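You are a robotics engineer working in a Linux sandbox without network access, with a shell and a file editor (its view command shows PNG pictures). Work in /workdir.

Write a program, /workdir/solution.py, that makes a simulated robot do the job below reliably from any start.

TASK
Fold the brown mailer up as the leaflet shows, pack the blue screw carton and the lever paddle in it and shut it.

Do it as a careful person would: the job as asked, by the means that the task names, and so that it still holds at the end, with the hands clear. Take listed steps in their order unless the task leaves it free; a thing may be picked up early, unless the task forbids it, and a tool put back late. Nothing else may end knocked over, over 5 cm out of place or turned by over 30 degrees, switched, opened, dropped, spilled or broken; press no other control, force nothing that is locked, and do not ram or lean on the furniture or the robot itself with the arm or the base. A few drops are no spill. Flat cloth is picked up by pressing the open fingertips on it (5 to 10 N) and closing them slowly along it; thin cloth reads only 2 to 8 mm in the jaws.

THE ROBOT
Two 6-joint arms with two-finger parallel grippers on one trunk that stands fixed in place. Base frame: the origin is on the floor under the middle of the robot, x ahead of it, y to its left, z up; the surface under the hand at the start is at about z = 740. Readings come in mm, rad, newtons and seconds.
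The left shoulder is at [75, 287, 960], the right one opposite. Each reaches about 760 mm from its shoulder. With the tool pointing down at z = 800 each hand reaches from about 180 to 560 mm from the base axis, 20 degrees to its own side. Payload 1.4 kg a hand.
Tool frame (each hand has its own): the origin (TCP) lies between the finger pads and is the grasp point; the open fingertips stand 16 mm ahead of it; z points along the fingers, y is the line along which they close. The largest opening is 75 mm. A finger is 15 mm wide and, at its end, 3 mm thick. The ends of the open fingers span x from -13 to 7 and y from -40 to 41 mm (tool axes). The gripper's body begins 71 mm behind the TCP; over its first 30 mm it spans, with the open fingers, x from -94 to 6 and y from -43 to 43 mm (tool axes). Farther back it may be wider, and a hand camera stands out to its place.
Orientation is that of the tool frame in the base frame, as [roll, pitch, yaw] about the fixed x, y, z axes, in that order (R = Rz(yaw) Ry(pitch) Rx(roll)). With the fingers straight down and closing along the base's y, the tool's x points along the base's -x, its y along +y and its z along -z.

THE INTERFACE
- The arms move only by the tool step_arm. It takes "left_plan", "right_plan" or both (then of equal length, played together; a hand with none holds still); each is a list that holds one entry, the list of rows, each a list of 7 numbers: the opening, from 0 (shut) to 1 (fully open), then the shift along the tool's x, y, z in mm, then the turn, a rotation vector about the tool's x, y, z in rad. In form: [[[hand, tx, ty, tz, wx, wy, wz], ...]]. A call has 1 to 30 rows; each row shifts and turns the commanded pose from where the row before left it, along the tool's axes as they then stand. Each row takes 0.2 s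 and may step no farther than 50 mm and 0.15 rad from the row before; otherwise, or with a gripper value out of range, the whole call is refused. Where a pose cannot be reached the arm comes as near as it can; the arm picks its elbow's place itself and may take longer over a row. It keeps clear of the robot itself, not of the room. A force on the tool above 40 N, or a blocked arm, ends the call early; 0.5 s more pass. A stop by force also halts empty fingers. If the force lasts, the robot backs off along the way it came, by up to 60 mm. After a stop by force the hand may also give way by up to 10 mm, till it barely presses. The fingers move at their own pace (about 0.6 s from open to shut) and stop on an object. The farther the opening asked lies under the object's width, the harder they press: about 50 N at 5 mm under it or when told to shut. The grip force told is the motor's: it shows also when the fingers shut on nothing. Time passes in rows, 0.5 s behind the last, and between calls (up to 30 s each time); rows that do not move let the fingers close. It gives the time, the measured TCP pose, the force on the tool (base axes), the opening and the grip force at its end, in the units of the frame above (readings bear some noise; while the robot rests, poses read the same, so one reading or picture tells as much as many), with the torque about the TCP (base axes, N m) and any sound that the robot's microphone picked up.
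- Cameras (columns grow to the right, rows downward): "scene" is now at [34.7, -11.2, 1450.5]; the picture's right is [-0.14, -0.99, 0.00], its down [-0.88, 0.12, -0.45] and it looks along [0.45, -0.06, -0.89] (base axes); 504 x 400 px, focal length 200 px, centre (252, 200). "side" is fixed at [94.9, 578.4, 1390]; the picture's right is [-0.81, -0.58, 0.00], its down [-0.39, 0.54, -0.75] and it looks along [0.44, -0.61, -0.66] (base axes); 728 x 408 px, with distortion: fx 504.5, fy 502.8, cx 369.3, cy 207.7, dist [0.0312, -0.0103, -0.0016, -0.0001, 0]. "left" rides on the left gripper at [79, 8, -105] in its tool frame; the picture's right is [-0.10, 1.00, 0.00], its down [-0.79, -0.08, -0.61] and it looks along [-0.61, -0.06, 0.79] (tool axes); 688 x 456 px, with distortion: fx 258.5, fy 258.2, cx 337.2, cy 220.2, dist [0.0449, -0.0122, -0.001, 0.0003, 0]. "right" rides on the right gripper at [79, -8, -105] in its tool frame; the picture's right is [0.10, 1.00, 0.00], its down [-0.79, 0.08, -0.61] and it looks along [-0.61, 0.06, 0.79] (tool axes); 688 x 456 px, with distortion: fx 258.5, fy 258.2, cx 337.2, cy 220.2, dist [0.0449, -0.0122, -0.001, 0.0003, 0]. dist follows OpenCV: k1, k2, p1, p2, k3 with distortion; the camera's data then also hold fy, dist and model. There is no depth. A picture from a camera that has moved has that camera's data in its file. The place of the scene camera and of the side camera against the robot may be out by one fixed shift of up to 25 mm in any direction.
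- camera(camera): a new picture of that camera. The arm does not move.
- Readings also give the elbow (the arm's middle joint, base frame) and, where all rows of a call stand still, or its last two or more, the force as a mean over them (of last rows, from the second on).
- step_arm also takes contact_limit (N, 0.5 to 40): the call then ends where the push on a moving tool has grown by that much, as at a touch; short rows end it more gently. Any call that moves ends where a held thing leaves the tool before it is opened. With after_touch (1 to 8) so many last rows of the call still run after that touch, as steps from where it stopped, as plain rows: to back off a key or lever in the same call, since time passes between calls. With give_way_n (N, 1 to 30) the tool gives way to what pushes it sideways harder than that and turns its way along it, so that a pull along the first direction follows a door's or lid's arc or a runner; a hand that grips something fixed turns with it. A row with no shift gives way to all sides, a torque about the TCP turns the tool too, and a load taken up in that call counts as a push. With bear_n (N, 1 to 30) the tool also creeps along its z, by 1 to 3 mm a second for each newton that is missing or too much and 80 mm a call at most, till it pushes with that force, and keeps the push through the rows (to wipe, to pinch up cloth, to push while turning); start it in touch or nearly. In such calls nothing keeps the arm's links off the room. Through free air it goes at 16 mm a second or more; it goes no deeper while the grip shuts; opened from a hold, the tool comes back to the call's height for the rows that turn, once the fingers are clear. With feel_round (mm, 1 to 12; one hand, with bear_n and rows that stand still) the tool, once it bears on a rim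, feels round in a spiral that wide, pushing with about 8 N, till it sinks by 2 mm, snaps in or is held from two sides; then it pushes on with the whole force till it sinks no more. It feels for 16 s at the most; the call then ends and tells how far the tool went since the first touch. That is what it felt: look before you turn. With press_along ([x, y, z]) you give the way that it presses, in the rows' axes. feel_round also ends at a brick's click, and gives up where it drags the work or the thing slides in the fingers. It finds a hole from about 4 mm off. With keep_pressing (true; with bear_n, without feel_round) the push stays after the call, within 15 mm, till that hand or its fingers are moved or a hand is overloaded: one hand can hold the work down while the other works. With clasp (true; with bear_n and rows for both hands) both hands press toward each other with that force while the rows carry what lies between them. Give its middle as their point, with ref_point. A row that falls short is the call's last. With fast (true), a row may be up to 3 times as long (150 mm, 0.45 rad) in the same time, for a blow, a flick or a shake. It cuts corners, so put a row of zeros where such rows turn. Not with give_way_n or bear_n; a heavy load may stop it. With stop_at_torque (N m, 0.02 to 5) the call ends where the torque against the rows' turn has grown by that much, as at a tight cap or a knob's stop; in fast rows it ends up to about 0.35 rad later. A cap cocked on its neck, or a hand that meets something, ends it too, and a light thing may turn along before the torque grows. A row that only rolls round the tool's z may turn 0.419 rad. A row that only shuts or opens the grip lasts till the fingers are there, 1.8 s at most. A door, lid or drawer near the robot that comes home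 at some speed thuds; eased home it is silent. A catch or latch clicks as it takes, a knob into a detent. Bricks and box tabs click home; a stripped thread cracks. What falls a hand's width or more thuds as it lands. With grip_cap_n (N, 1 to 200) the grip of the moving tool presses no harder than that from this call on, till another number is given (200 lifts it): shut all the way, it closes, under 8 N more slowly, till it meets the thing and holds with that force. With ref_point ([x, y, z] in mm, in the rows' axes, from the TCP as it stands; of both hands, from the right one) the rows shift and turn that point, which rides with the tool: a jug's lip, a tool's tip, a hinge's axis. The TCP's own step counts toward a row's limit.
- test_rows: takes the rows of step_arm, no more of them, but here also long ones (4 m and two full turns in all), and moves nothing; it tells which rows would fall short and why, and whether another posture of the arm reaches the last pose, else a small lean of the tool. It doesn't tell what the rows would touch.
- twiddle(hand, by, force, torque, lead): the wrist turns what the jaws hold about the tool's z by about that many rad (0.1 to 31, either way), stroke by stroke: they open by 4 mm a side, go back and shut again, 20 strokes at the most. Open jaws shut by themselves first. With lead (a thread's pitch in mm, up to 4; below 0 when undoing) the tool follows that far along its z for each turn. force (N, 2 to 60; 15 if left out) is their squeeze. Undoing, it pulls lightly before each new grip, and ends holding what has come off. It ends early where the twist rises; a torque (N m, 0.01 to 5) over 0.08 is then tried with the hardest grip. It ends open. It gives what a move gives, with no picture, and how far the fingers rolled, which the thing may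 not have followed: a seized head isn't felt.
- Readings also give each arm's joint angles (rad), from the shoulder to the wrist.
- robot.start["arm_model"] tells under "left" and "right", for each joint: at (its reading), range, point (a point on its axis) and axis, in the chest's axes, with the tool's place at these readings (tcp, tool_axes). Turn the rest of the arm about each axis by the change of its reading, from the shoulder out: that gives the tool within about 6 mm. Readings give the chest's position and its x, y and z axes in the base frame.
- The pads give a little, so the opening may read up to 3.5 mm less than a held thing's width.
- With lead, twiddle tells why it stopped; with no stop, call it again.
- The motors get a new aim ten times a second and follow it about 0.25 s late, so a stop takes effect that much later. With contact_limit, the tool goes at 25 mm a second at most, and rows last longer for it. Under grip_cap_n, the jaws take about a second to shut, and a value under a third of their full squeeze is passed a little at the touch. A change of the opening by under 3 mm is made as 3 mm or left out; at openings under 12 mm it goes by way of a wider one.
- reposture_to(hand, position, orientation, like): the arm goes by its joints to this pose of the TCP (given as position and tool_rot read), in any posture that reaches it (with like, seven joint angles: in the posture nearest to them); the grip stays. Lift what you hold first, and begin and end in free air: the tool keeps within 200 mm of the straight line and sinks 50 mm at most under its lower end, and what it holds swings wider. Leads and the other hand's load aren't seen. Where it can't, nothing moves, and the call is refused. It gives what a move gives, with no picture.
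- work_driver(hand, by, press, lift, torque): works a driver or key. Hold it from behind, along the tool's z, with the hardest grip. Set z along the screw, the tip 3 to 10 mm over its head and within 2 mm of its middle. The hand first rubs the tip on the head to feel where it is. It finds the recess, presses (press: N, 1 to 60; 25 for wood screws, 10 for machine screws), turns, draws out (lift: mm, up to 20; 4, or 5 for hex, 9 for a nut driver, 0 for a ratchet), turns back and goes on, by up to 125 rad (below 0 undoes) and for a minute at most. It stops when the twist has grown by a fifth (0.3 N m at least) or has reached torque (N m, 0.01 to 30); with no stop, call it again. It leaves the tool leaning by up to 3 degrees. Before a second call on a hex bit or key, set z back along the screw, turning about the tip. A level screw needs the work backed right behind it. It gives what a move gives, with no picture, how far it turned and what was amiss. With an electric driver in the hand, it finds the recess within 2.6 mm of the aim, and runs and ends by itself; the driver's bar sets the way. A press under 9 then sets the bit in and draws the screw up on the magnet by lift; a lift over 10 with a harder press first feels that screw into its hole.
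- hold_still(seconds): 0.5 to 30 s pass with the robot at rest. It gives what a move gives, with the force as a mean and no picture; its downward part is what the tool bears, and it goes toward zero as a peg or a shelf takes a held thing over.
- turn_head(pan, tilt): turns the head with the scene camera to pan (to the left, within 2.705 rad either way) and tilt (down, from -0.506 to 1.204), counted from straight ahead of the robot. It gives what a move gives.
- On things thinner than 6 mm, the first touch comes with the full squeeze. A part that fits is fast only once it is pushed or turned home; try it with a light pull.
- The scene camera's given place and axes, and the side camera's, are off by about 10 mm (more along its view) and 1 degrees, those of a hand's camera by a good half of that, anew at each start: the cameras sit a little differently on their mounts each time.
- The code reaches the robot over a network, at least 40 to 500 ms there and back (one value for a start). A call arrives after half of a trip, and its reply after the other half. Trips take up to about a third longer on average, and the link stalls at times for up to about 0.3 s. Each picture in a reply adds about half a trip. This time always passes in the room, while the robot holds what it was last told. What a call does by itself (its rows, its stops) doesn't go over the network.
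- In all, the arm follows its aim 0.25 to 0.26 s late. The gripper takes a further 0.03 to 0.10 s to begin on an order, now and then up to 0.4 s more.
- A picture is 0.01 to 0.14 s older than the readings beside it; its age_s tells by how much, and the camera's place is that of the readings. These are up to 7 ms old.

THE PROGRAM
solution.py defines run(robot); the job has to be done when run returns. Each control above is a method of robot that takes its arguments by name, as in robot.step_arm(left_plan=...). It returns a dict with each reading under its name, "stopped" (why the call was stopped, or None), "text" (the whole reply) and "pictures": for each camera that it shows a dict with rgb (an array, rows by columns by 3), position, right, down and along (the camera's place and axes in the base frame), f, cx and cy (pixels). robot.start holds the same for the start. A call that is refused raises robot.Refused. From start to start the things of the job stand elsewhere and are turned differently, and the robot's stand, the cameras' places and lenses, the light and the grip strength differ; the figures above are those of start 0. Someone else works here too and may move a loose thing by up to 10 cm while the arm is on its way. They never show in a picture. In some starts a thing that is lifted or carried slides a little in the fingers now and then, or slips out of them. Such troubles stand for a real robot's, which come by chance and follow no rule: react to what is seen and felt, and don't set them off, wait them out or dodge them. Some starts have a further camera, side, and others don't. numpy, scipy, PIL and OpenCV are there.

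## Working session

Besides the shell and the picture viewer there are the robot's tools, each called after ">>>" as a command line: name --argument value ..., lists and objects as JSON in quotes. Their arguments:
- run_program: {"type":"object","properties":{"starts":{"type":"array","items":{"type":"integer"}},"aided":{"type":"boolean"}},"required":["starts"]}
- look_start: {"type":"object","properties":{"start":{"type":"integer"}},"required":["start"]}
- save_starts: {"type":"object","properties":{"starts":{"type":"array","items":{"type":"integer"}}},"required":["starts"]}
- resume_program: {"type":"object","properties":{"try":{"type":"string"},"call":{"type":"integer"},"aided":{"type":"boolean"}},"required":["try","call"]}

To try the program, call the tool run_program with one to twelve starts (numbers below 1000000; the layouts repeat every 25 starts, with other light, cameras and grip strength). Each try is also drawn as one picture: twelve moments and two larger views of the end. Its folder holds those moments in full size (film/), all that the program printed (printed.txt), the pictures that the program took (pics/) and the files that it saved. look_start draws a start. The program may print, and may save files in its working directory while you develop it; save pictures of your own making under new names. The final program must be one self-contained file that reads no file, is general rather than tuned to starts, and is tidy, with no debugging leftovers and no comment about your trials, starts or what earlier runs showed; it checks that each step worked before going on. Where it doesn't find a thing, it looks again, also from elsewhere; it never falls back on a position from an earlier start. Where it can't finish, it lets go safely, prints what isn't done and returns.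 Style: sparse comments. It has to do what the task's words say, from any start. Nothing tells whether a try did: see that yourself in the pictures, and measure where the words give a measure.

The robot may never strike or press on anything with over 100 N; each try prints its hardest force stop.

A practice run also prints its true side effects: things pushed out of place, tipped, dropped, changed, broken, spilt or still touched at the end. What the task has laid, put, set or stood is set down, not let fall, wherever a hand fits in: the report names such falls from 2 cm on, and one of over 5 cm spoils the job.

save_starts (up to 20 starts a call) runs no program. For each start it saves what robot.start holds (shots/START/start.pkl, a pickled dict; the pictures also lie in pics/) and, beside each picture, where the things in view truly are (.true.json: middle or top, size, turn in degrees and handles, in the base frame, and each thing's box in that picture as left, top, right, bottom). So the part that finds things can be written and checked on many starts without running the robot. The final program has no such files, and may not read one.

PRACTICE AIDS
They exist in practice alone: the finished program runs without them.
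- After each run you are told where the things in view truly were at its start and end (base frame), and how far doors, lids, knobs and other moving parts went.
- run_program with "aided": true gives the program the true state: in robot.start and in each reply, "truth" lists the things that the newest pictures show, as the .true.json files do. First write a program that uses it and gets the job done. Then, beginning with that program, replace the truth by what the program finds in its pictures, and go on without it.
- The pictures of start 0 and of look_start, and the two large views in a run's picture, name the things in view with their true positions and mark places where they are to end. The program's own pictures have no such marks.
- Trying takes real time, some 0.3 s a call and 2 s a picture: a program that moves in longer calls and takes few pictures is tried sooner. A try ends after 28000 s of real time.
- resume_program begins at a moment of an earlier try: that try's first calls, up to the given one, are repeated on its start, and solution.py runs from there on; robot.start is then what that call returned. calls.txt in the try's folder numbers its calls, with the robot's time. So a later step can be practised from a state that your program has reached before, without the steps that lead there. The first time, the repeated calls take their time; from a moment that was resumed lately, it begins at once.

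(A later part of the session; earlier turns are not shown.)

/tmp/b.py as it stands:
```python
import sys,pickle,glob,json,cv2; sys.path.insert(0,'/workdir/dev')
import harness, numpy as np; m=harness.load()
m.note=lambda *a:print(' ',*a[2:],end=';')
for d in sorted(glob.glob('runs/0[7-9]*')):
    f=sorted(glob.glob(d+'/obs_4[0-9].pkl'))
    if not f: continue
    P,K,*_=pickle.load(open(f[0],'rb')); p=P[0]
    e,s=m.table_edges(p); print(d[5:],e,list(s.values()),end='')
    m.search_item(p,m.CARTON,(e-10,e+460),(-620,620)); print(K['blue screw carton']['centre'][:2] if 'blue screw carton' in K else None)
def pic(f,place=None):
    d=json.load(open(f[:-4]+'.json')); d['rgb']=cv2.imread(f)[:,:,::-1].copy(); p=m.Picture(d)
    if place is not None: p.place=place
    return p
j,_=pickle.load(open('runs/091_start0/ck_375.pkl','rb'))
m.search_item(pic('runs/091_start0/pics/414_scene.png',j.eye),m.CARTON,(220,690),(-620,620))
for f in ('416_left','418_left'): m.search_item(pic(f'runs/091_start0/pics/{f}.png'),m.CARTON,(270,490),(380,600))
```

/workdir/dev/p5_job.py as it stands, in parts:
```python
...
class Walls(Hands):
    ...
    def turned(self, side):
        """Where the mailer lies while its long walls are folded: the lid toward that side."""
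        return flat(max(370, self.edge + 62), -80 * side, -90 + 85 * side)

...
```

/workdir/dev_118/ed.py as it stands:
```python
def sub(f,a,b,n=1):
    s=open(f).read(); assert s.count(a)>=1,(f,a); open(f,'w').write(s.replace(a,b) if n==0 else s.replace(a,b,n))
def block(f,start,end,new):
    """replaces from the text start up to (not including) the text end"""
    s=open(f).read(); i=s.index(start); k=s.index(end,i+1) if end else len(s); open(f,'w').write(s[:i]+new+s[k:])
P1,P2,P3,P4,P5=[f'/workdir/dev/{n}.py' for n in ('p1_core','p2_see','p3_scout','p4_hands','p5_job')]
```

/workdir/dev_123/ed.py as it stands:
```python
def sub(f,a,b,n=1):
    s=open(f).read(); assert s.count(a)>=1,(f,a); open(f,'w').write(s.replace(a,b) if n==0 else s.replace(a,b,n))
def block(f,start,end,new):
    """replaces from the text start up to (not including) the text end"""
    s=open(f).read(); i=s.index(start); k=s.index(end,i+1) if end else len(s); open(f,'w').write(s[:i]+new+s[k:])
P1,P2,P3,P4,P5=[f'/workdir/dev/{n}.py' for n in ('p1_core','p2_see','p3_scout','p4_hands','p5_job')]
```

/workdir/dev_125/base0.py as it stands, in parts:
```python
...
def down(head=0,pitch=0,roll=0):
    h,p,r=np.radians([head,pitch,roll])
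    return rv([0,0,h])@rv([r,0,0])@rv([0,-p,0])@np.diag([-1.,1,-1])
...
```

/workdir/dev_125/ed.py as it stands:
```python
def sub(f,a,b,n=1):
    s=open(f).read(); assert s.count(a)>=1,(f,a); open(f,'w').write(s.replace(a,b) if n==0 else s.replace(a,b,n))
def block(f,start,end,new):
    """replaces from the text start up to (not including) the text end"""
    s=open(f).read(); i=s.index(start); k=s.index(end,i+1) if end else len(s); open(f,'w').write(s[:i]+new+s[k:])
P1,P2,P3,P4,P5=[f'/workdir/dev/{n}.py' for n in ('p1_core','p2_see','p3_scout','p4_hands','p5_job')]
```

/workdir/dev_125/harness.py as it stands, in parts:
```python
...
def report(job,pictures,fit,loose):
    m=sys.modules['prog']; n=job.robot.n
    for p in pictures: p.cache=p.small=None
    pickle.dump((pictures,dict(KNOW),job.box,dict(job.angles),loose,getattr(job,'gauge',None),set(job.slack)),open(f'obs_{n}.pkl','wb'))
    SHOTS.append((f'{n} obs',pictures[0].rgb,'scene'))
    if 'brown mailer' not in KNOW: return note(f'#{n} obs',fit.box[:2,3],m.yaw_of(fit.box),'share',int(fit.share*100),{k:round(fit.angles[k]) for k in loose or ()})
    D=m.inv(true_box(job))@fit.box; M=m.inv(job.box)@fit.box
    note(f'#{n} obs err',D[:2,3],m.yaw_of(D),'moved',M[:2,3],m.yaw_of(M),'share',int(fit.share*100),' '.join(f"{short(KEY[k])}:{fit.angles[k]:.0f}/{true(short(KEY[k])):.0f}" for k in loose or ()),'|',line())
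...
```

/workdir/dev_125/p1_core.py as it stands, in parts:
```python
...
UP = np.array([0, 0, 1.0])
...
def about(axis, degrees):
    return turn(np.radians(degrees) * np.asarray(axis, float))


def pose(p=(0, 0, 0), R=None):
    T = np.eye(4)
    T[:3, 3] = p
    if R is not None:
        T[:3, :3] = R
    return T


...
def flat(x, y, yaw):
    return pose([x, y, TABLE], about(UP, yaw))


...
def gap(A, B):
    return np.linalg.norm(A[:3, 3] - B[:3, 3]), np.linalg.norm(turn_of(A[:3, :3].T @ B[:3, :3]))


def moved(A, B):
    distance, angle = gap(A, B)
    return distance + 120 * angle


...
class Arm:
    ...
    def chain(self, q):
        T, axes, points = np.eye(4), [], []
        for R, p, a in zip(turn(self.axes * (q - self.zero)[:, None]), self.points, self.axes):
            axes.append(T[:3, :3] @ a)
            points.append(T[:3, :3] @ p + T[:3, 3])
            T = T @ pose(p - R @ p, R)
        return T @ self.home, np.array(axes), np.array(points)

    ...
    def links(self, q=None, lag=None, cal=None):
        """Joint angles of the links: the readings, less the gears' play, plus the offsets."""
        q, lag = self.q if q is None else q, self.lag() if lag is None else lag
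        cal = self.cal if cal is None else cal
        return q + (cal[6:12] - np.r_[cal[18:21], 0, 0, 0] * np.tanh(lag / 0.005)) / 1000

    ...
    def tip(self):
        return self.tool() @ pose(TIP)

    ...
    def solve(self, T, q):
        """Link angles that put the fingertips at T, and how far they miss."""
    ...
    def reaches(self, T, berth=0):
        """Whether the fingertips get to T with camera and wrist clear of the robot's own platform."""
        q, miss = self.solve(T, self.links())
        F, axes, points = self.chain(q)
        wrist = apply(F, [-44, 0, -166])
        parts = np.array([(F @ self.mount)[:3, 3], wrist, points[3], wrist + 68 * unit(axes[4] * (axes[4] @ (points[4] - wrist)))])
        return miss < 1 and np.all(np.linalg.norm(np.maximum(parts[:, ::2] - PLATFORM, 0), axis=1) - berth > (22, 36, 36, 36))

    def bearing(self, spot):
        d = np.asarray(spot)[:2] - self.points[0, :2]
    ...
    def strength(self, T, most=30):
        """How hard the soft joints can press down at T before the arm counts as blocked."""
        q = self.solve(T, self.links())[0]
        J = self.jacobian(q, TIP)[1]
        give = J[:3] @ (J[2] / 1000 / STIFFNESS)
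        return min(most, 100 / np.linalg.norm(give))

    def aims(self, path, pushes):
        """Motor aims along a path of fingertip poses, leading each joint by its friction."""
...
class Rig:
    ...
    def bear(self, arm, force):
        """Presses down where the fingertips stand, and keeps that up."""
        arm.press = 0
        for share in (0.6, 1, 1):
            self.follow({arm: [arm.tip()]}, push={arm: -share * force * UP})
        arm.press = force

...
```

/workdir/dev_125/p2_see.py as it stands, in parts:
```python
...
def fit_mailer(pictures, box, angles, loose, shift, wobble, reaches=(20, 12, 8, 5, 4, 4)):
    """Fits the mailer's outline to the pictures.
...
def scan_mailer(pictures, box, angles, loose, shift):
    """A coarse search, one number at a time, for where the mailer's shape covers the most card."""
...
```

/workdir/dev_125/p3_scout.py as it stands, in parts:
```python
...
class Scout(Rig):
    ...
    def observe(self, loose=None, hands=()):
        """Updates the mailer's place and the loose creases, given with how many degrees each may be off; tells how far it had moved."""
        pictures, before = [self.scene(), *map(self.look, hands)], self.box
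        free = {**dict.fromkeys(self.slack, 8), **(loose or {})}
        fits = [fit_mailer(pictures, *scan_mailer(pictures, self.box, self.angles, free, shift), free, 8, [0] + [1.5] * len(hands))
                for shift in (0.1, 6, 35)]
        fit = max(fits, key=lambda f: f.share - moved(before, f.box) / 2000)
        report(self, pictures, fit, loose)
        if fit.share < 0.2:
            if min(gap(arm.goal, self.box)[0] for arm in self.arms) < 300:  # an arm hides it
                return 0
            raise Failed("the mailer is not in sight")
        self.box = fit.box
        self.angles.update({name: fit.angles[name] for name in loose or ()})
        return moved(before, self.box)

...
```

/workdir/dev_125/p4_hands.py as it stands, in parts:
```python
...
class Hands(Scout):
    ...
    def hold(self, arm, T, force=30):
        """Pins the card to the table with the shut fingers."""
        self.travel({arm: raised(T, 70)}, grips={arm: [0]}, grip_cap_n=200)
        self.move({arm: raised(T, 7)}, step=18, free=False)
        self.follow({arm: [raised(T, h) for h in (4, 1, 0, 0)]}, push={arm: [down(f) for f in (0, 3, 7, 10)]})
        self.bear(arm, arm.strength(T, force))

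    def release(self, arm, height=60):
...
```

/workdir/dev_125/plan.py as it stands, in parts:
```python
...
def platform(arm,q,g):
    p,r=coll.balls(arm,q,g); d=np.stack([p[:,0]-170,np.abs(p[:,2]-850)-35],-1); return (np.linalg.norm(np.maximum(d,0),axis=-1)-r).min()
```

```bash
cd /workdir/dev && python - <<'E'
from ed import *
sub(P1,'''        """Whether the fingertips get to T with camera and wrist clear of the robot's own platform."""
        q, miss = self.solve(T, self.links())
        F, axes, points = self.chain(q)
''','''        q, miss = self.solve(T, self.links())
        return miss < 1 and self.clears(q, berth)

    def clears(self, q, berth):
        """Whether camera and wrist are clear of the robot's own platform."""
        F, axes, points = self.chain(q)
''')
sub(P1,"        return miss < 1 and np.all(np.linalg.norm(np.maximum(parts","        return np.all(np.linalg.norm(np.maximum(parts")
sub(P4,'''        self.bear(arm, arm.strength(T, force))
''','''        force = arm.strength(T, force)
        while force > 16 and not arm.clears(arm.aims([arm.tip()], [down(force)])[0], 4):  # the aim lies far beyond the table
            force -= 1
        self.bear(arm, force)
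''')
sub(P5,"flat(max(370, self.edge + 62), -80 * side","flat(max(384, self.edge + 62), -80 * side")
sub(P3,'''        fits = [fit_mailer(pictures, *scan_mailer(pictures, self.box, self.angles, free, shift), free, 8, [0] + [1.5] * len(hands))
                for shift in (0.1, 6, 35)]
        fit = max(fits, key=lambda f: f.share - moved(before, f.box) / 2000)
        report(self, pictures, fit, loose)
        if fit.share < 0.2:
            if min(gap(arm.goal, self.box)[0] for arm in self.arms) < 300:  # an arm hides it
                return 0
''','''        hidden = min(gap(arm.goal, before)[0] for arm in self.arms) < 300

        def search(box, shift):
            return fit_mailer(pictures, *scan_mailer(pictures, box, self.angles, free, shift), free, 8, [0] + [1.5] * len(hands))

        fits = [search(before, shift) for shift in (0.1, 6, 35)]
        if not hidden and max(f.share for f in fits) < 0.6:
            fits += [search(before @ pose([x, y, 0], about(UP, yaw)), 15) for x in (-40, 40) for y in (-40, 40) for yaw in (-15, 15)]
        fit = max(fits, key=lambda f: f.share - moved(before, f.box) / 2000)
        report(self, pictures, fit, loose)
        if fit.share < 0.2:
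            if hidden:
                return 0
''')
E
cd .. && grep -n "def down" -A3 dev/p1_core.py; grep -n "def calibrate" -A28 dev/p3_scout.py; python dry.py -q 2>&1 | grep -v "shove\|front lift\|^layout" | head -20; grep -h " over |" runs/131_*/log.txt | sed -e 's/ [LR][bf]e=[0-9]*//g; s/ back=[0-9]*//; s/ front=[0-9]*//; s/ lid=[-0-9]*//; s/ [LR]wing=[-0-9]*//' | cut -c1-130; for r in 123 131; do echo $r latch pinches $(cat runs/${r}_*/log.txt | grep -c "pinched side wall.*g[45][0-9]$") sides $(cat runs/${r}_*/log.txt | grep -c " over |"); done
```

```text
104:    def calibrate(self):
105-        views = self.survey(self.left) + self.survey(self.right)
106-        if self.observe() > 3 or len(views) < 14 or any(tips is None for tips in self.tips.values()):
107-            return False
108-        blank = calibrate(self.arms, views, self.tips, self.box)
109-        note("calibration", *(np.round(a.cal, 1) for a in self.arms))
110-        picture = self.look()
111-        picture.place = blank @ inv(self.box) @ picture.place
112-        self.eye = picture.place = fit_mailer([picture], blank, {}, {}, 0, [12]).cameras[0]
113-        self.box, (self.edge, self.sides) = blank, table_edges(picture)
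114-        for arm in self.arms:
115-            arm.goal = arm.tip()
116-        return True
117-
118-    def find_item(self, item):
119-        """Looks for an item on the table: from the head, unless that has misled it there before, then from each hand."""
120-        self.park()
121-        bounds = (self.edge - 10, self.edge + 500), (-self.sides[-1], self.sides[1])
122-        place = search_item(self.scene(), item, *bounds)
123-        if place is not None and any(gap(place, phantom)[0] < 25 for phantom in self.phantoms):
124-            place = None
125-        for arm in sorted(self.arms, key=lambda arm: -arm.side * self.places.get(item.name, self.box)[1, 3]):
126-            for x, y in ((150, 500), (320, 380), (200, 150)):
127-                if place is None:
128-                    target = np.array([self.edge + x, arm.side * y, TABLE])
129-                    self.travel({arm: self.viewpoint(arm, target, 260, 0, 10, 0)}, grips={arm: [1]})
130-                    place = search_item(self.look(arm), item, *bounds)
131-                    self.park(arm)
132-        if place is None:
  !! clearance arms/platform [192.6  -0.6] turn_sideways:147 bring:138
#280 over | box -1 -0 1 | Rinner=38 Router=90 Rwall top=37 | tip -21 33 75 off -3 3 5 F -8 12 -6 o52 g0
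#349 over | box -0 -0 1 | Linner=35 Louter=90 Lwall top=47 | tip -19 -29 70 off -1 1 0 F -11 -11 -7 o52 g1
#285 over | box -2 -0 -0 | Rinner=33 Router=90 Rwall top=44 | tip -19 30 73 off -1 0 3 F -9 10 -9 o52 g0
#340 over | box -1 0 -1 | Linner=31 Louter=90 Lwall top=44 | tip -21 -32 75 off -4 -2 5 F -8 -9 -8 o52 g0
#299 over | box -2 -1 1 | Rinner=43 Router=90 Rwall top=37 | tip -20 32 72 off -3 2 2 F -7 8 -6 o52 g1
#350 over | box 0 -0 1 | Linner=44 Louter=90 Lwall top=32 | tip -21 -34 75 off -3 -4 5 F -9 -7 -5 o52 g0
#305 over | box 0 -1 0 | Rinner=60 Router=90 Rwall top=22 | tip -20 33 70 off -2 3 -0 F -5 6 -2 o52 g0
#351 over | box 1 -1 0 | Linner=50 Louter=90 Lwall top=30 | tip -22 -32 72 off -4 -2 2 F -7 -7 -5 o52 g0
#289 over | box -1 1 -1 | Rinner=58 Router=90 Rwall top=22 | tip -21 32 73 off -4 2 3 F -7 7 -8 o52 g0
#357 over | box 1 0 -0 | Linner=58 Louter=90 Lwall top=24 | tip -20 -32 72 off -3 -2 2 F -9 -9 -5 o52 g1
#321 over | box -2 0 -1 | Rinner=55 Router=90 Rwall top=24 | tip -21 33 74 off -3 3 4 F -8 9 -6 o52 g0
#405 over | box 0 0 -1 | Linner=41 Louter=90 Lwall top=36 | tip -20 -28 71 off -3 2 1 F -9 -11 -8 o52 g0
#298 over | box 1 -1 0 | Rinner=55 Router=90 Rwall top=24 | tip -20 34 72 off -2 4 2 F -8 5 -5 o52 g0
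#350 over | box 1 -1 -0 | Linner=48 Louter=90 Lwall top=29 | tip -20 -30 74 off -3 0 4 F -9 -10 -8 o52 g1
#358 over | box 1 2 3 | Rinner=34 Router=90 Rwall top=39 | tip -18 33 73 off -1 3 3 F -4 -1 6 o52 g0
#415 over | box 1 -1 -0 | Linner=56 Louter=90 Lwall top=26 | tip -20 -31 72 off -3 -1 2 F -8 -7 -5 o52 g0
#306 over | box 0 -1 -0 | Rinner=58 Router=90 Rwall top=21 | tip -20 29 73 off -3 -1 3 F -3 1 6 o52 g0
#365 over | box -0 -0 0 | Linner=48 Louter=90 Lwall top=27 | tip -21 -35 75 off -4 -5 5 F -7 -4 -4 o52 g0
#290 over | box 0 -0 0 | Rinner=58 Router=90 Rwall top=23 | tip -21 34 72 off -4 4 2 F -6 6 -4 o52 g0
#379 over | box 2 -0 -0 | Linner=34 Louter=90 Lwall top=46 | tip -19 -27 71 off -1 3 1 F -9 -12 -6 o52 g0
123 latch pinches 24 sides 24
131 latch pinches 19 sides 20
```

```bash
cd /workdir/dev && python - <<'E'
from ed import *
sub(P3,'''        fits = [search(before, shift) for shift in (0.1, 6, 35)]
        if not hidden and max(f.share for f in fits) < 0.6:
            fits += [search(before @ pose([x, y, 0], about(UP, yaw)), 15) for x in (-40, 40) for y in (-40, 40) for yaw in (-15, 15)]
        fit = max(fits, key=lambda f: f.share - moved(before, f.box) / 2000)
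''','''        fit = max((search(before, shift) for shift in (0.1, 6, 35)), key=lambda f: f.share - moved(before, f.box) / 2000)
        if fit.share < 0.6 and not hidden:
            around = [search(before @ pose([x, y, 0], about(UP, yaw)), 15) for x in (-40, 40) for y in (-40, 40) for yaw in (-15, 15)]
            fit = max([fit] + [f for f in around if f.share > fit.share + 0.1], key=lambda f: f.share)
''')
E
cd .. && sed -n 54,78p dev/p3_scout.py && cp full.py solution.py
```

```text
    def observe(self, loose=None, hands=()):
        """Updates the mailer's place and the loose creases, given with how many degrees each may be off; tells how far it had moved."""
        pictures, before = [self.scene(), *map(self.look, hands)], self.box
        free = {**dict.fromkeys(self.slack, 8), **(loose or {})}
        hidden = min(gap(arm.goal, before)[0] for arm in self.arms) < 300

        def search(box, shift):
            return fit_mailer(pictures, *scan_mailer(pictures, box, self.angles, free, shift), free, 8, [0] + [1.5] * len(hands))

        fit = max((search(before, shift) for shift in (0.1, 6, 35)), key=lambda f: f.share - moved(before, f.box) / 2000)
        if fit.share < 0.6 and not hidden:
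            around = [search(before @ pose([x, y, 0], about(UP, yaw)), 15) for x in (-40, 40) for y in (-40, 40) for yaw in (-15, 15)]
            fit = max([fit] + [f for f in around if f.share > fit.share + 0.1], key=lambda f: f.share)
        report(self, pictures, fit, loose)
        if fit.share < 0.2:
            if hidden:
                return 0
            raise Failed("the mailer is not in sight")
        self.box = fit.box
        self.angles.update({name: fit.angles[name] for name in loose or ()})
        return moved(before, self.box)

    def viewpoint(self, arm, target, height, swing, lean, sway):
        """A pose from which the hand's camera sees the target above its own fingers."""
        spot = target + height * UP
```

>>> run_program --starts '[141,142,149,137,152,153,154,155]' --aided true

```text
start 141: the program ran to its end; ended at 985 s after 506 calls; force stops 2, the hardest at 42 N; side effects: none; picture: runs/133_start141/film.png
truly, at the start (base frame, mm): brown mailer middle [402.0, -59.0, 741.0], turned -64.0 degrees; blue screw carton middle [438.0, 294.0, 750.0], turned 100.0 degrees; brown mailer inside top [406.0, -57.0, 743.0], turned -64.0 degrees; lever paddle middle [338.0, -377.0, 748.0], turned 148.0 degrees; brown mailer left inner wall middle [314.0, 118.0, 741.0], turned to 0.0 degrees (shut 90.0, open 0.0); brown mailer left wall top middle [330.0, 86.0, 741.0], turned to 0.0 degrees (shut 90.0, open 0.0); brown mailer front wall middle [323.0, -98.0, 741.0], turned to 0.0 degrees (shut 90.0, open 0.0); brown mailer left front ear middle [273.0, 5.0, 741.0], turned to -0.0 degrees (shut 90.0, open 0.0); brown mailer left outer wall middle [346.0, 54.0, 741.0], turned to -0.0 degrees (shut 90.0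, open 0.0); brown mailer right front ear middle [375.0, -201.0, 741.0], turned to -0.0 degrees (shut 90.0, open 0.0); brown mailer left back ear middle [430.0, 83.0, 741.0], turned to 0.0 degrees (shut 90.0, open 0.0); brown mailer right outer wall middle [458.0, -172.0, 741.0], turned to -0.0 degrees (shut 90.0, open 0.0); brown mailer right wall top middle [474.0, -204.0, 741.0], turned to 0.0 degrees (shut 90.0, open 0.0); brown mailer right inner wall middle [490.0, -235.0, 741.0], turned to 0.0 degrees (shut 90.0, open 0.0); brown mailer back wall middle [482.0, -19.0, 741.0], turned to -0.0 degrees (shut 90.0, open 0.0); brown mailer right back ear middle [532.0, -123.0, 741.0], turned to 0.0 degrees (shut 90.0, open 0.0)
truly, at the end (base frame, mm): brown mailer middle [479.0, -19.0, 741.0], turned -88.0 degrees; blue screw carton middle [477.0, 13.0, 753.0], turned -179.0 degrees; brown mailer inside top [483.0, -19.0, 743.0], turned -88.0 degrees; brown mailer right wall top middle [483.0, -109.0, 807.0], turned to 88.3 degrees (shut 90.0, open 0.0)
truly, parts that move: brown mailer left inner wall turns from 90 (shut) to 0 (open) degrees: 0 at the start, 0 to 111.4 on the way, 97.2 at the end; brown mailer left wall top turns from 90 (shut) to 0 (open) degrees: 0 at the start, -0.6 to 82.3 on the way, 82.2 at the end; brown mailer front wall turns from 90 (shut) to 0 (open) degrees: 0 at the start, -0.1 to 158.6 on the way, 89.3 at the end; brown mailer left front ear turns from 90 (shut) to 0 (open) degrees: -0 at the start, -70.1 to 153.1 on the way, 89.5 at the end; brown mailer left outer wall turns from 90 (shut) to 0 (open) degrees: -0 at the start, -0.5 to 90.7 on the way, 89.6 at the end; brown mailer right front ear turns from 90 (shut) to 0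 (open) degrees: -0 at the start, -63.7 to 159.7 on the way, 89.5 at the end; brown mailer left back ear turns from 90 (shut) to 0 (open) degrees: 0 at the start, -27.9 to 172 on the way, 89.5 at the end; brown mailer right outer wall turns from 90 (shut) to 0 (open) degrees: -0 at the start, -0.1 to 90.4 on the way, 89.6 at the end

start 142: the program ran to its end; ended at 937 s after 471 calls; force stops 0; side effects: none; picture: runs/133_start142/film.png
truly, at the start (base frame, mm): brown mailer middle [357.0, -41.0, 741.0], turned -51.0 degrees; blue screw carton middle [348.0, 232.0, 750.0], turned 166.0 degrees; brown mailer inside top [360.0, -39.0, 743.0], turned -51.0 degrees; lever paddle middle [270.0, -320.0, 748.0], turned 40.0 degrees; brown mailer right front ear middle [361.0, -186.0, 741.0], turned to -0.0 degrees (shut 90.0, open 0.0); brown mailer front wall middle [288.0, -97.0, 741.0], turned to 0.0 degrees (shut 90.0, open 0.0); brown mailer right outer wall middle [436.0, -139.0, 741.0], turned to -0.0 degrees (shut 90.0, open 0.0); brown mailer left outer wall middle [277.0, 57.0, 741.0], turned to -0.0 degrees (shut 90.0, open 0.0); brown mailer left wall top middle [254.0, 85.0, 741.0], turned to 0.0 degrees (shut 90.0, open 0.0); brown mailer right wall top middle [459.0, -167.0, 741.0], turned to 0.0 degrees (shut 90.0, open 0.0); brown mailer left inner wall middle [232.0, 112.0, 741.0], turned to 0.0 degrees (shut 90.0, open 0.0); brown mailer right inner wall middle [481.0, -194.0, 741.0], turned to 0.0 degrees (shut 90.0, open 0.0); brown mailer left front ear middle [216.0, -7.0, 741.0], turned to -0.0 degrees (shut 90.0, open 0.0); brown mailer left back ear middle [352.0, 103.0, 741.0], turned to 0.0 degrees (shut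 90.0, open 0.0); brown mailer right back ear middle [497.0, -75.0, 741.0], turned to 0.0 degrees (shut 90.0, open 0.0); brown mailer back wall middle [426.0, 15.0, 741.0], turned to -0.0 degrees (shut 90.0, open 0.0)
truly, at the end (base frame, mm): brown mailer middle [474.0, -1.0, 741.0], turned -85.0 degrees; blue screw carton middle [470.0, 35.0, 753.0], turned -175.0 degrees; lever paddle middle [485.0, -37.0, 751.0], turned 4.0 degrees; brown mailer left wall top middle [466.0, 89.0, 807.0], turned to 83.8 degrees (shut 90.0, open 0.0); brown mailer left front ear middle [434.0, 86.0, 773.0], turned to 89.5 degrees (shut 90.0, open 0.0)
truly, parts that move: brown mailer right front ear turns from 90 (shut) to 0 (open) degrees: -0 at the start, -60.4 to 155.2 on the way, 89.5 at the end; brown mailer front wall turns from 90 (shut) to 0 (open) degrees: 0 at the start, 0 to 157.6 on the way, 89.3 at the end; brown mailer right outer wall turns from 90 (shut) to 0 (open) degrees: -0 at the start, -0.1 to 90.4 on the way, 89.6 at the end; brown mailer left outer wall turns from 90 (shut) to 0 (open) degrees: -0 at the start, -0.2 to 90.7 on the way, 89.6 at the end; brown mailer left wall top turns from 90 (shut) to 0 (open) degrees: 0 at the start, -0.1 to 84 on the way, 83.8 at the end; brown mailer right wall top turns from 90 (shut) to 0 (open) degrees: 0 at the start, 0 to 90.2 on the way, 88.7 at the end; brown mailer left inner wall turns from 90 (shut) to 0 (open) degrees: 0 at the start, -0.1 to 110.9 on the way, 95.5 at the end; brown mailer right inner wall turns from 90 (shut) to 0 (open) degrees: 0 at the start, 0 to 112.5 on the way, 90.6 at the end

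start 149: the program ran to its end; ended at 868 s after 508 calls; force stops 1, the hardest at 40 N; side effects: none; picture: runs/133_start149/film.png
truly, at the start (base frame, mm): brown mailer middle [446.0, -204.0, 741.0], turned -36.0 degrees; blue screw carton middle [433.0, 177.0, 750.0], turned -47.0 degrees; brown mailer inside top [449.0, -200.0, 743.0], turned -36.0 degrees; lever paddle middle [390.0, -438.0, 748.0], turned -60.0 degrees; brown mailer left inner wall middle [287.0, -88.0, 741.0], turned to 0.0 degrees (shut 90.0, open 0.0); brown mailer front wall middle [394.0, -276.0, 741.0], turned to 0.0 degrees (shut 90.0, open 0.0); brown mailer left wall top middle [315.0, -109.0, 741.0], turned to 0.0 degrees (shut 90.0, open 0.0); brown mailer left front ear middle [302.0, -207.0, 741.0], turned to -0.0 degrees (shut 90.0, open 0.0); brown mailer left back ear middle [404.0, -65.0, 741.0], turned to 0.0 degrees (shut 90.0, open 0.0); brown mailer left outer wall middle [344.0, -130.0, 741.0], turned to -0.0 degrees (shut 90.0, open 0.0); brown mailer right front ear middle [488.0, -342.0, 741.0], turned to -0.0 degrees (shut 90.0, open 0.0); brown mailer left lid wing middle [464.0, 2.0, 741.0], turned to 0.0 degrees (shut 90.0, open 0.0); brown mailer right outer wall middle [549.0, -277.0, 741.0], turned to -0.0 degrees (shut 90.0, open 0.0); brown mailer back wall middle [499.0, -131.0, 741.0], turned to -0.0 degrees (shut 90.0, open 0.0); brown mailer right wall top middle [578.0, -298.0, 741.0], turned to 0.0 degrees (shut 90.0, open 0.0); brown mailer lid middle [550.0, -61.0, 741.0], turned to -0.0 degrees (shut 90.0, open 0.0)
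truly, at the end (base frame, mm): brown mailer middle [470.0, -18.0, 741.0], turned -87.0 degrees; blue screw carton middle [475.0, 23.0, 753.0], turned 2.0 degrees; brown mailer inside top [474.0, -18.0, 743.0], turned -87.0 degrees; brown mailer right front ear middle [444.0, -110.0, 773.0], turned to 89.5 degrees (shut 90.0, open 0.0); brown mailer right wall top middle [475.0, -108.0, 807.0], turned to 83.1 degrees (shut 90.0, open 0.0); brown mailer right outer wall middle [475.0, -112.0, 774.0], turned to 89.6 degrees (shut 90.0, open 0.0)
truly, parts that move: brown mailer left inner wall turns from 90 (shut) to 0 (open) degrees: 0 at the start, -0.1 to 106.4 on the way, 89.5 at the end; brown mailer front wall turns from 90 (shut) to 0 (open) degrees: 0 at the start, 0 to 157.7 on the way, 89.3 at the end; brown mailer left wall top turns from 90 (shut) to 0 (open) degrees: 0 at the start, 0 to 90 on the way, 89.9 at the end; brown mailer left front ear turns from 90 (shut) to 0 (open) degrees: -0 at the start, -67 to 153.8 on the way, 89.5 at the end; brown mailer left back ear turns from 90 (shut) to 0 (open) degrees: 0 at the start, -27.9 to 168.3 on the way, 89.5 at the end; brown mailer left outer wall turns from 90 (shut) to 0 (open) degrees: -0 at the start, -0.1 to 90.7 on the way, 89.6 at the end; brown mailer right front ear turns from 90 (shut) to 0 (open) degrees: -0 at the start, -60.2 to 156.3 on the way, 89.5 at the end; brown mailer left lid wing turns from 90 (shut) to 0 (open) degrees: 0 at the start, -1 to 172 on the way, 103.2 at the end

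start 137: the program ran to its end; ended at 194 s after 110 calls; force stops 0; side effects: none; picture: runs/133_start137/film.png
truly, at the start (base frame, mm): brown mailer middle [435.0, 82.0, 741.0], turned -103.0 degrees; blue screw carton middle [395.0, 345.0, 750.0], turned -47.0 degrees; brown mailer inside top [439.0, 81.0, 743.0], turned -103.0 degrees; lever paddle middle [666.0, -160.0, 748.0], turned -92.0 degrees; brown mailer left front ear middle [376.0, 214.0, 741.0], turned to -0.0 degrees (shut 90.0, open 0.0); brown mailer left wall top middle [472.0, 239.0, 741.0], turned to 0.0 degrees (shut 90.0, open 0.0); brown mailer left outer wall middle [464.0, 204.0, 741.0], turned to -0.0 degrees (shut 90.0, open 0.0); brown mailer left inner wall middle [480.0, 274.0, 741.0], turned to 0.0 degrees (shut 90.0, open 0.0); brown mailer front wall middle [348.0, 102.0, 741.0], turned to 0.0 degrees (shut 90.0, open 0.0); brown mailer left back ear middle [547.0, 173.0, 741.0], turned to 0.0 degrees (shut 90.0, open 0.0); brown mailer back wall middle [522.0, 61.0, 741.0], turned to -0.0 degrees (shut 90.0, open 0.0); brown mailer right front ear middle [323.0, -10.0, 741.0], turned to -0.0 degrees (shut 90.0, open 0.0); brown mailer left lid wing middle [631.0, 144.0, 741.0], turned to 0.0 degrees (shut 90.0, open 0.0); brown mailer right outer wall middle [406.0, -41.0, 741.0], turned to -0.0 degrees (shut 90.0, open 0.0); brown mailer lid middle [607.0, 41.0, 741.0], turned to -0.0 degrees (shut 90.0, open 0.0); brown mailer right back ear middle [494.0, -50.0, 741.0], turned to 0.0 degrees (shut 90.0, open 0.0)
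truly, at the end (base frame, mm): brown mailer middle [435.0, 82.0, 741.0], turned -103.0 degrees; blue screw carton middle [396.0, 453.0, 750.0], turned 1.0 degrees; brown mailer inside top [439.0, 81.0, 743.0], turned -103.0 degrees; lever paddle middle [695.0, -157.0, 748.0], turned -90.0 degrees; brown mailer left front ear middle [376.0, 214.0, 741.0], turned to -0.0 degrees (shut 90.0, open 0.0); brown mailer left inner wall middle [480.0, 274.0, 741.0], turned to 0.0 degrees (shut 90.0, open 0.0); brown mailer left wall top middle [472.0, 239.0, 741.0], turned to 0.0 degrees (shut 90.0, open 0.0); brown mailer left outer wall middle [464.0, 204.0, 741.0], turned to -0.0 degrees (shut 90.0, open 0.0); brown mailer front wall middle [348.0, 102.0, 741.0], turned to 0.0 degrees (shut 90.0, open 0.0); brown mailer right inner wall middle [389.0, -110.0, 741.0], turned to 0.0 degrees (shut 90.0, open 0.0); brown mailer left back ear middle [547.0, 173.0, 741.0], turned to 0.0 degrees (shut 90.0, open 0.0)
truly, parts that move: brown mailer left front ear turns from 90 (shut) to 0 (open) degrees: -0 at the start, -0 to -0 on the way, -0 at the end; brown mailer left wall top turns from 90 (shut) to 0 (open) degrees: 0 at the start, 0 to 0 on the way, 0 at the end; brown mailer left outer wall turns from 90 (shut) to 0 (open) degrees: -0 at the start, -0 to -0 on the way, -0 at the end; brown mailer left inner wall turns from 90 (shut) to 0 (open) degrees: 0 at the start, 0 to 0 on the way, 0 at the end; brown mailer front wall turns from 90 (shut) to 0 (open) degrees: 0 at the start, 0 to 0 on the way, 0 at the end; brown mailer left back ear turns from 90 (shut) to 0 (open) degrees: 0 at the start, 0 to 0 on the way, 0 at the end; brown mailer back wall turns from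 90 (shut) to 0 (open) degrees: -0 at the start, -0 to -0 on the way, -0 at the end; brown mailer right front ear turns from 90 (shut) to 0 (open) degrees: -0 at the start, -0 to -0 on the way, -0 at the end
Trouble while trying to move the lever paddle aside: the jaws missed the lever paddle
Trouble while trying to move the lever paddle aside: the lever paddle is out of reach
Trouble while trying to move the lever paddle aside: the lever paddle is out of reach
Trouble while trying to move the lever paddle aside: the lever paddle is out of reach
Trouble while trying to move the lever paddle aside: the lever paddle is out of reach

start 152: the program ran to its end; ended at 1031 s after 522 calls; force stops 3, the hardest at 40 N; side effects: none; picture: runs/133_start152/film.png
truly, at the start (base frame, mm): brown mailer middle [396.0, -123.0, 741.0], turned -104.0 degrees; blue screw carton middle [472.0, 226.0, 750.0], turned 32.0 degrees; brown mailer inside top [400.0, -124.0, 743.0], turned -104.0 degrees; lever paddle middle [532.0, -405.0, 748.0], turned -69.0 degrees; brown mailer right inner wall middle [348.0, -314.0, 741.0], turned to 0.0 degrees (shut 90.0, open 0.0); brown mailer right wall top middle [356.0, -280.0, 741.0], turned to 0.0 degrees (shut 90.0, open 0.0); brown mailer right outer wall middle [365.0, -245.0, 741.0], turned to -0.0 degrees (shut 90.0, open 0.0); brown mailer right front ear middle [283.0, -213.0, 741.0], turned to -0.0 degrees (shut 90.0, open 0.0); brown mailer right back ear middle [453.0, -256.0, 741.0], turned to 0.0 degrees (shut 90.0, open 0.0); brown mailer left inner wall middle [444.0, 68.0, 741.0], turned to 0.0 degrees (shut 90.0, open 0.0)
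truly, at the end (base frame, mm): brown mailer middle [485.0, -28.0, 741.0], turned -86.0 degrees; blue screw carton middle [480.0, 10.0, 753.0], turned 2.0 degrees; brown mailer inside top [488.0, -27.0, 743.0], turned -86.0 degrees; lever paddle middle [492.0, -61.0, 751.0], turned 3.0 degrees; brown mailer right front ear middle [460.0, -120.0, 773.0], turned to 89.5 degrees (shut 90.0, open 0.0); brown mailer right wall top middle [491.0, -118.0, 807.0], turned to 88.1 degrees (shut 90.0, open 0.0); brown mailer right outer wall middle [492.0, -121.0, 774.0], turned to 89.6 degrees (shut 90.0, open 0.0); brown mailer right inner wall middle [491.0, -114.0, 775.0], turned to 91.3 degrees (shut 90.0, open 0.0)
truly, parts that move: brown mailer right inner wall turns from 90 (shut) to 0 (open) degrees: 0 at the start, 0 to 113.1 on the way, 91.3 at the end; brown mailer right wall top turns from 90 (shut) to 0 (open) degrees: 0 at the start, 0 to 89.6 on the way, 88.1 at the end; brown mailer right outer wall turns from 90 (shut) to 0 (open) degrees: -0 at the start, -0.1 to 90.4 on the way, 89.6 at the end; brown mailer right front ear turns from 90 (shut) to 0 (open) degrees: -0 at the start, -70.2 to 152.5 on the way, 89.5 at the end; brown mailer right back ear turns from 90 (shut) to 0 (open) degrees: 0 at the start, -33.7 to 168 on the way, 89.5 at the end; brown mailer left inner wall turns from 90 (shut) to 0 (open) degrees: 0 at the start, 0 to 110.5 on the way, 89.5 at the end; brown mailer right lid wing turns from 90 (shut) to 0 (open) degrees: 0 at the start, -0.3 to 172 on the way, 103.1 at the end; brown mailer front wall turns from 90 (shut) to 0 (open) degrees: 0 at the start, 0 to 158.7 on the way, 89.3 at the end
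Trouble while trying to fold the right ears: stopped in row 7 (right hand): the force on the tool passed its limit at 40 N (the readings are from after the stop); the commanded pose is now the measured one

start 153: the program ran to its end; ended at 970 s after 527 calls; force stops 0; side effects: none; picture: runs/133_start153/film.png
truly, at the start (base frame, mm): brown mailer middle [449.0, -89.0, 741.0], turned -79.0 degrees; blue screw carton middle [570.0, 259.0, 750.0], turned 81.0 degrees; brown mailer inside top [453.0, -88.0, 743.0], turned -79.0 degrees; lever paddle middle [362.0, -327.0, 748.0], turned 29.0 degrees; brown mailer right front ear middle [384.0, -218.0, 741.0], turned to -0.0 degrees (shut 90.0, open 0.0); brown mailer front wall middle [361.0, -105.0, 741.0], turned to 0.0 degrees (shut 90.0, open 0.0); brown mailer right outer wall middle [472.0, -213.0, 741.0], turned to -0.0 degrees (shut 90.0, open 0.0); brown mailer right wall top middle [478.0, -248.0, 741.0], turned to 0.0 degrees (shut 90.0, open 0.0); brown mailer right inner wall middle [485.0, -283.0, 741.0], turned to 0.0 degrees (shut 90.0, open 0.0); brown mailer left front ear middle [341.0, 8.0, 741.0], turned to -0.0 degrees (shut 90.0, open 0.0); brown mailer right back ear middle [556.0, -186.0, 741.0], turned to 0.0 degrees (shut 90.0, open 0.0); brown mailer back wall middle [536.0, -73.0, 741.0], turned to -0.0 degrees (shut 90.0, open 0.0); brown mailer left outer wall middle [425.0, 35.0, 741.0], turned to -0.0 degrees (shut 90.0, open 0.0); brown mailer left wall top middle [419.0, 70.0, 741.0], turned to 0.0 degrees (shut 90.0, open 0.0); brown mailer right lid wing middle [642.0, -161.0, 741.0], turned to 0.0 degrees (shut 90.0, open 0.0); brown mailer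 left back ear middle [514.0, 40.0, 741.0], turned to 0.0 degrees (shut 90.0, open 0.0)
truly, at the end (base frame, mm): brown mailer middle [478.0, -11.0, 741.0], turned -87.0 degrees; blue screw carton middle [477.0, 21.0, 753.0], turned -1.0 degrees; brown mailer inside top [482.0, -11.0, 743.0], turned -87.0 degrees; lever paddle middle [488.0, -45.0, 751.0], turned -4.0 degrees; brown mailer right front ear middle [451.0, -103.0, 773.0], turned to 89.5 degrees (shut 90.0, open 0.0); brown mailer right wall top middle [482.0, -101.0, 807.0], turned to 85.4 degrees (shut 90.0, open 0.0); brown mailer left wall top middle [474.0, 79.0, 807.0], turned to 90.0 degrees (shut 90.0, open 0.0); brown mailer left front ear middle [442.0, 77.0, 773.0], turned to 89.5 degrees (shut 90.0, open 0.0)
truly, parts that move: brown mailer right front ear turns from 90 (shut) to 0 (open) degrees: -0 at the start, -62.9 to 156.1 on the way, 89.5 at the end; brown mailer front wall turns from 90 (shut) to 0 (open) degrees: 0 at the start, 0 to 158.4 on the way, 89.3 at the end; brown mailer right outer wall turns from 90 (shut) to 0 (open) degrees: -0 at the start, -0.1 to 90.4 on the way, 89.6 at the end; brown mailer right wall top turns from 90 (shut) to 0 (open) degrees: 0 at the start, -0.1 to 86.9 on the way, 85.4 at the end; brown mailer right inner wall turns from 90 (shut) to 0 (open) degrees: 0 at the start, 0 to 116.5 on the way, 93.9 at the end; brown mailer left front ear turns from 90 (shut) to 0 (open) degrees: -0 at the start, -69.2 to 152.3 on the way, 89.5 at the end; brown mailer right back ear turns from 90 (shut) to 0 (open) degrees: 0 at the start, -31.9 to 163 on the way, 89.5 at the end; brown mailer back wall turns from 90 (shut) to 0 (open) degrees: -0 at the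 start, -0.1 to 148.1 on the way, 90.9 at the end

start 154: the program ran to its end; ended at 1006 s after 513 calls; force stops 3, the hardest at 40 N; side effects: none; picture: runs/133_start154/film.png
truly, at the start (base frame, mm): brown mailer middle [449.0, -25.0, 741.0], turned -133.0 degrees; blue screw carton middle [421.0, 287.0, 750.0], turned -122.0 degrees; brown mailer inside top [452.0, -27.0, 743.0], turned -133.0 degrees; lever paddle middle [425.0, -331.0, 748.0], turned -180.0 degrees; brown mailer right front ear middle [306.0, -49.0, 741.0], turned to -0.0 degrees (shut 90.0, open 0.0); brown mailer right inner wall middle [314.0, -168.0, 741.0], turned to 0.0 degrees (shut 90.0, open 0.0); brown mailer right wall top middle [338.0, -143.0, 741.0], turned to 0.0 degrees (shut 90.0, open 0.0); brown mailer right outer wall middle [363.0, -117.0, 741.0], turned to -0.0 degrees (shut 90.0, open 0.0); brown mailer front wall middle [384.0, 36.0, 741.0], turned to 0.0 degrees (shut 90.0, open 0.0); brown mailer left front ear middle [464.0, 119.0, 741.0], turned to -0.0 degrees (shut 90.0, open 0.0); brown mailer right back ear middle [434.0, -169.0, 741.0], turned to 0.0 degrees (shut 90.0, open 0.0); brown mailer back wall middle [514.0, -86.0, 741.0], turned to -0.0 degrees (shut 90.0, open 0.0); brown mailer left outer wall middle [535.0, 67.0, 741.0], turned to -0.0 degrees (shut 90.0, open 0.0); brown mailer right lid wing middle [505.0, -223.0, 741.0], turned to 0.0 degrees (shut 90.0, open 0.0); brown mailer left wall top middle [560.0, 93.0, 741.0], turned to 0.0 degrees (shut 90.0, open 0.0); brown mailer left inner wall middle [584.0, 119.0, 741.0], turned to 0.0 degrees (shut 90.0, open 0.0)
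truly, at the end (base frame, mm): brown mailer middle [487.0, -19.0, 741.0], turned -87.0 degrees; blue screw carton middle [486.0, 14.0, 753.0], turned 178.0 degrees; brown mailer inside top [491.0, -19.0, 743.0], turned -87.0 degrees; lever paddle middle [491.0, -57.0, 751.0], turned -179.0 degrees; brown mailer right front ear middle [459.0, -110.0, 773.0], turned to 89.5 degrees (shut 90.0, open 0.0); brown mailer right wall top middle [491.0, -109.0, 807.0], turned to 80.3 degrees (shut 90.0, open 0.0); brown mailer right outer wall middle [491.0, -112.0, 774.0], turned to 89.7 degrees (shut 90.0, open 0.0)
truly, parts that move: brown mailer right front ear turns from 90 (shut) to 0 (open) degrees: -0 at the start, -66.5 to 155.9 on the way, 89.5 at the end; brown mailer right inner wall turns from 90 (shut) to 0 (open) degrees: 0 at the start, -0.1 to 113.6 on the way, 99 at the end; brown mailer right wall top turns from 90 (shut) to 0 (open) degrees: 0 at the start, -0.3 to 81.6 on the way, 80.3 at the end; brown mailer right outer wall turns from 90 (shut) to 0 (open) degrees: -0 at the start, -0.1 to 90.4 on the way, 89.7 at the end; brown mailer front wall turns from 90 (shut) to 0 (open) degrees: 0 at the start, 0 to 157.5 on the way, 89.3 at the end; brown mailer left front ear turns from 90 (shut) to 0 (open) degrees: -0 at the start, -60.4 to 153.6 on the way, 89.5 at the end; brown mailer right back ear turns from 90 (shut) to 0 (open) degrees: 0 at the start, -29 to 165.7 on the way, 89.5 at the end; brown mailer back wall turns from 90 (shut) to 0 (open) degrees: -0 at the start, -0.1 to 147.4 on the way, 90.9 at the end

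start 155: the program ran to its end; ended at 901 s after 479 calls; force stops 0; side effects: none; picture: runs/133_start155/film.png
truly, at the start (base frame, mm): brown mailer middle [333.0, 52.0, 741.0], turned -64.0 degrees; blue screw carton middle [319.0, 394.0, 750.0], turned 158.0 degrees; brown mailer inside top [336.0, 54.0, 743.0], turned -64.0 degrees; lever paddle middle [400.0, -252.0, 748.0], turned 44.0 degrees; brown mailer right front ear middle [305.0, -90.0, 741.0], turned to -0.0 degrees (shut 90.0, open 0.0); brown mailer right outer wall middle [388.0, -61.0, 741.0], turned to -0.0 degrees (shut 90.0, open 0.0); brown mailer right wall top middle [404.0, -93.0, 741.0], turned to 0.0 degrees (shut 90.0, open 0.0); brown mailer right inner wall middle [419.0, -125.0, 741.0], turned to 0.0 degrees (shut 90.0, open 0.0); brown mailer front wall middle [253.0, 13.0, 741.0], turned to 0.0 degrees (shut 90.0, open 0.0); brown mailer right back ear middle [462.0, -13.0, 741.0], turned to 0.0 degrees (shut 90.0, open 0.0); brown mailer left back ear middle [361.0, 194.0, 741.0], turned to 0.0 degrees (shut 90.0, open 0.0); brown mailer left wall top middle [261.0, 197.0, 741.0], turned to 0.0 degrees (shut 90.0, open 0.0); brown mailer left lid wing middle [444.0, 225.0, 741.0], turned to 0.0 degrees (shut 90.0, open 0.0); brown mailer left inner wall middle [246.0, 229.0, 741.0], turned to 0.0 degrees (shut 90.0, open 0.0); brown mailer left outer wall middle [277.0, 165.0, 741.0], turned to -0.0 degrees (shut 90.0, open 0.0); brown mailer back wall middle [413.0, 91.0, 741.0], turned to -0.0 degrees (shut 90.0, open 0.0)
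truly, at the end (base frame, mm): brown mailer middle [413.0, 1.0, 741.0], turned -91.0 degrees; blue screw carton middle [399.0, 454.0, 750.0], turned -178.0 degrees; brown mailer inside top [417.0, 1.0, 743.0], turned -91.0 degrees; lever paddle middle [399.0, -464.0, 748.0], turned -1.0 degrees; brown mailer left inner wall middle [417.0, 186.0, 774.0], turned to 32.5 degrees (shut 90.0, open 0.0); brown mailer left wall top middle [417.0, 162.0, 748.0], turned to 11.3 degrees (shut 90.0, open 0.0); brown mailer left outer wall middle [416.0, 127.0, 744.0], turned to 5.3 degrees (shut 90.0, open 0.0); brown mailer right wall top middle [411.0, -89.0, 807.0], turned to 81.2 degrees (shut 90.0, open 0.0); brown mailer right lid wing middle [490.0, -107.0, 857.0], turned to -1.0 degrees (shut 90.0, open 0.0); brown mailer left lid wing middle [495.0, 105.0, 858.0], turned to 0.3 degrees (shut 90.0, open 0.0); brown mailer right front ear middle [379.0, -89.0, 773.0], turned to 89.5 degrees (shut 90.0, open 0.0); brown mailer left front ear middle [382.0, 88.0, 773.0], turned to 99.0 degrees (shut 90.0, open 0.0); brown mailer right outer wall middle [411.0, -93.0, 774.0], turned to 89.6 degrees (shut 90.0, open 0.0); brown mailer right inner wall middle [411.0, -86.0, 776.0], turned to 98.0 degrees (shut 90.0, open 0.0); brown mailer right back ear middle [443.0, -90.0, 774.0], turned to 89.5 degrees (shut 90.0, open 0.0); brown mailer left back ear middle [448.0, 91.0, 774.0], turned to 87.3 degrees (shut 90.0, open 0.0)
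truly, parts that move: brown mailer right front ear turns from 90 (shut) to 0 (open) degrees: -0 at the start, -60.3 to 156 on the way, 89.5 at the end; brown mailer right outer wall turns from 90 (shut) to 0 (open) degrees: -0 at the start, -0.1 to 90.4 on the way, 89.6 at the end; brown mailer right wall top turns from 90 (shut) to 0 (open) degrees: 0 at the start, 0 to 85.7 on the way, 81.2 at the end; brown mailer right inner wall turns from 90 (shut) to 0 (open) degrees: 0 at the start, 0 to 114.7 on the way, 98 at the end; brown mailer front wall turns from 90 (shut) to 0 (open) degrees: 0 at the start, 0 to 157.5 on the way, 88.4 at the end; brown mailer right back ear turns from 90 (shut) to 0 (open) degrees: 0 at the start, -28.2 to 165.4 on the way, 89.5 at the end; brown mailer left back ear turns from 90 (shut) to 0 (open) degrees: 0 at the start, -28.2 to 166.6 on the way, 87.3 at the end; brown mailer left wall top turns from 90 (shut) to 0 (open) degrees: 0 at the start, -12.2 to 146.7 on the way, 11.3 at the end
Trouble while trying to roll the left side: left hand out of reach, approached as far as the arm can: row 5 (row 5: the arm would meet the other arm; short by 6.0 mm and 0.017 rad)
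Trouble while trying to roll the left side: the jaws missed the side wall
Trouble while trying to roll the left side: the jaws missed the side wall
Trouble while trying to roll the left side: the jaws missed the side wall
Trouble while trying to roll the left side: the jaws missed the side wall
```

```bash
cd /workdir && cp solution_125.py solution.py && python b.py 8
```

```text
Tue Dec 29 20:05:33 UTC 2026
133_start137 
  FAILED move the lever paddle aside the jaws missed the lever paddle
 
  FAILED move the lever paddle aside the lever paddle is out of reach
 
  FAILED move the lever paddle aside the lever paddle is out of reach
 
  FAILED move the lever paddle aside the lever paddle is out of reach
 
  FAILED move the lever paddle aside the lever paddle is out of reach
 
  ~~~~~~~~^^^^^^^
  File "/workdir/dev/p5_job.py", line 841, in ensure
  raise Failed(f"could not {what}")
  prog.Failed: could not move the lever paddle aside

133_start149 [2@164 45] [3@185 48] [4@211 29] [5@256 81 -21] [6@294 91 81] [7@322 89 78] [8@392 88 83 66 80] [9@467 87 82 64 87 F1] [10@570 85 94 90] [11@674 90 89 90 83] [12@708] [13@738] [14@830 172 103 66 43] [15@868 92 88 103 103]
133_start155 [2@160 45] [3@183 46] [4@208 28] [5@254 81 -20] [6@293 90 81] [7@320 87 78] [8@390 86 83 66 81] [9@460 86 83 64 84] [10@564 86 94 90] 
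  FAILED roll the left side left hand out of reach, approached as far as the arm can: row 5 (row 5: the arm would meet the other arm; short by 6.0 mm an
 
  FAILED roll the left side the jaws missed the side wall
 
  FAILED roll the left side the jaws missed the side wall
 
  FAILED roll the left side the jaws missed the side wall
 
  FAILED roll the left side the jaws missed the side wall
 
  ~~~~~~~~^^^^^^^
  File "/workdir/dev/p5_job.py", line 841, in ensure
  raise Failed(f"could not {what}")
  prog.Failed: could not roll the left side

133_start142 [2@177 46] [3@200 46] [4@228 28] [5@277 82 -21] [6@320 92 82] [7@351 88 79] [8@429 91 83 66 80] [9@506 87 83 66 86] [10@625 90 90 90] [11@709 84 95 90 89] [12@748] [13@780] [14@890 172 103 64 43] [15@937 92 88 103 103]
133_start153 [2@200 45] [3@226 47] [4@254 29] [5@302 82 -21] [6@344 92 82] [7@374 88 80] [8@449 90 81 69 82] [9@522 85 83 64 87] [10@632 86 93 90] [11@753 90 89 90 86] [12@788] [13@824] [14@926 172 103 65 43] [15@970 92 88 103 103]
133_start141 [2@212 42 x2] [3@237 48] [4@267 29] [5@316 82 -20] [6@358 92 82] [7@389 89 76] [8@466 90 83 67 82] [9@541 79 84 64 89] [10@683 90 90 90 F2] [11@766 82 97 90 88] [12@798] [13@832] [14@939 172 103 67 42] [15@985 92 88 103 103]
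133_start154 [2@184 47] [3@207 47] [4@235 30] [5@285 82 -21] [6@328 92 82] [7@359 87 79] [8@436 91 82 68 89] [9@512 87 83 66 81 F1] [10@643 82 98 90] [11@781 89 91 90 80 F2] [12@815] [13@853] [14@961 172 103 69 42] [15@1006 92 88 103 103]
133_start152 [2@158 42 F2] [3@211 50 x2] [4@239 30] [5@289 83 -22] [6@332 92 83] [7@363 89 80] [8@440 91 82 71 85] 
  FAILED fold the right ears stopped in row 7 (right hand): the force on the tool passed its limit at 40 N (the readings are from after the stop); the c
 [9@558 88 81 63 86 x2 F1] [10@678 90 90 90] [11@797 90 90 90 88] [12@838] [13@877] [14@984 172 103 67 44] [15@1031 92 88 103 103]
```

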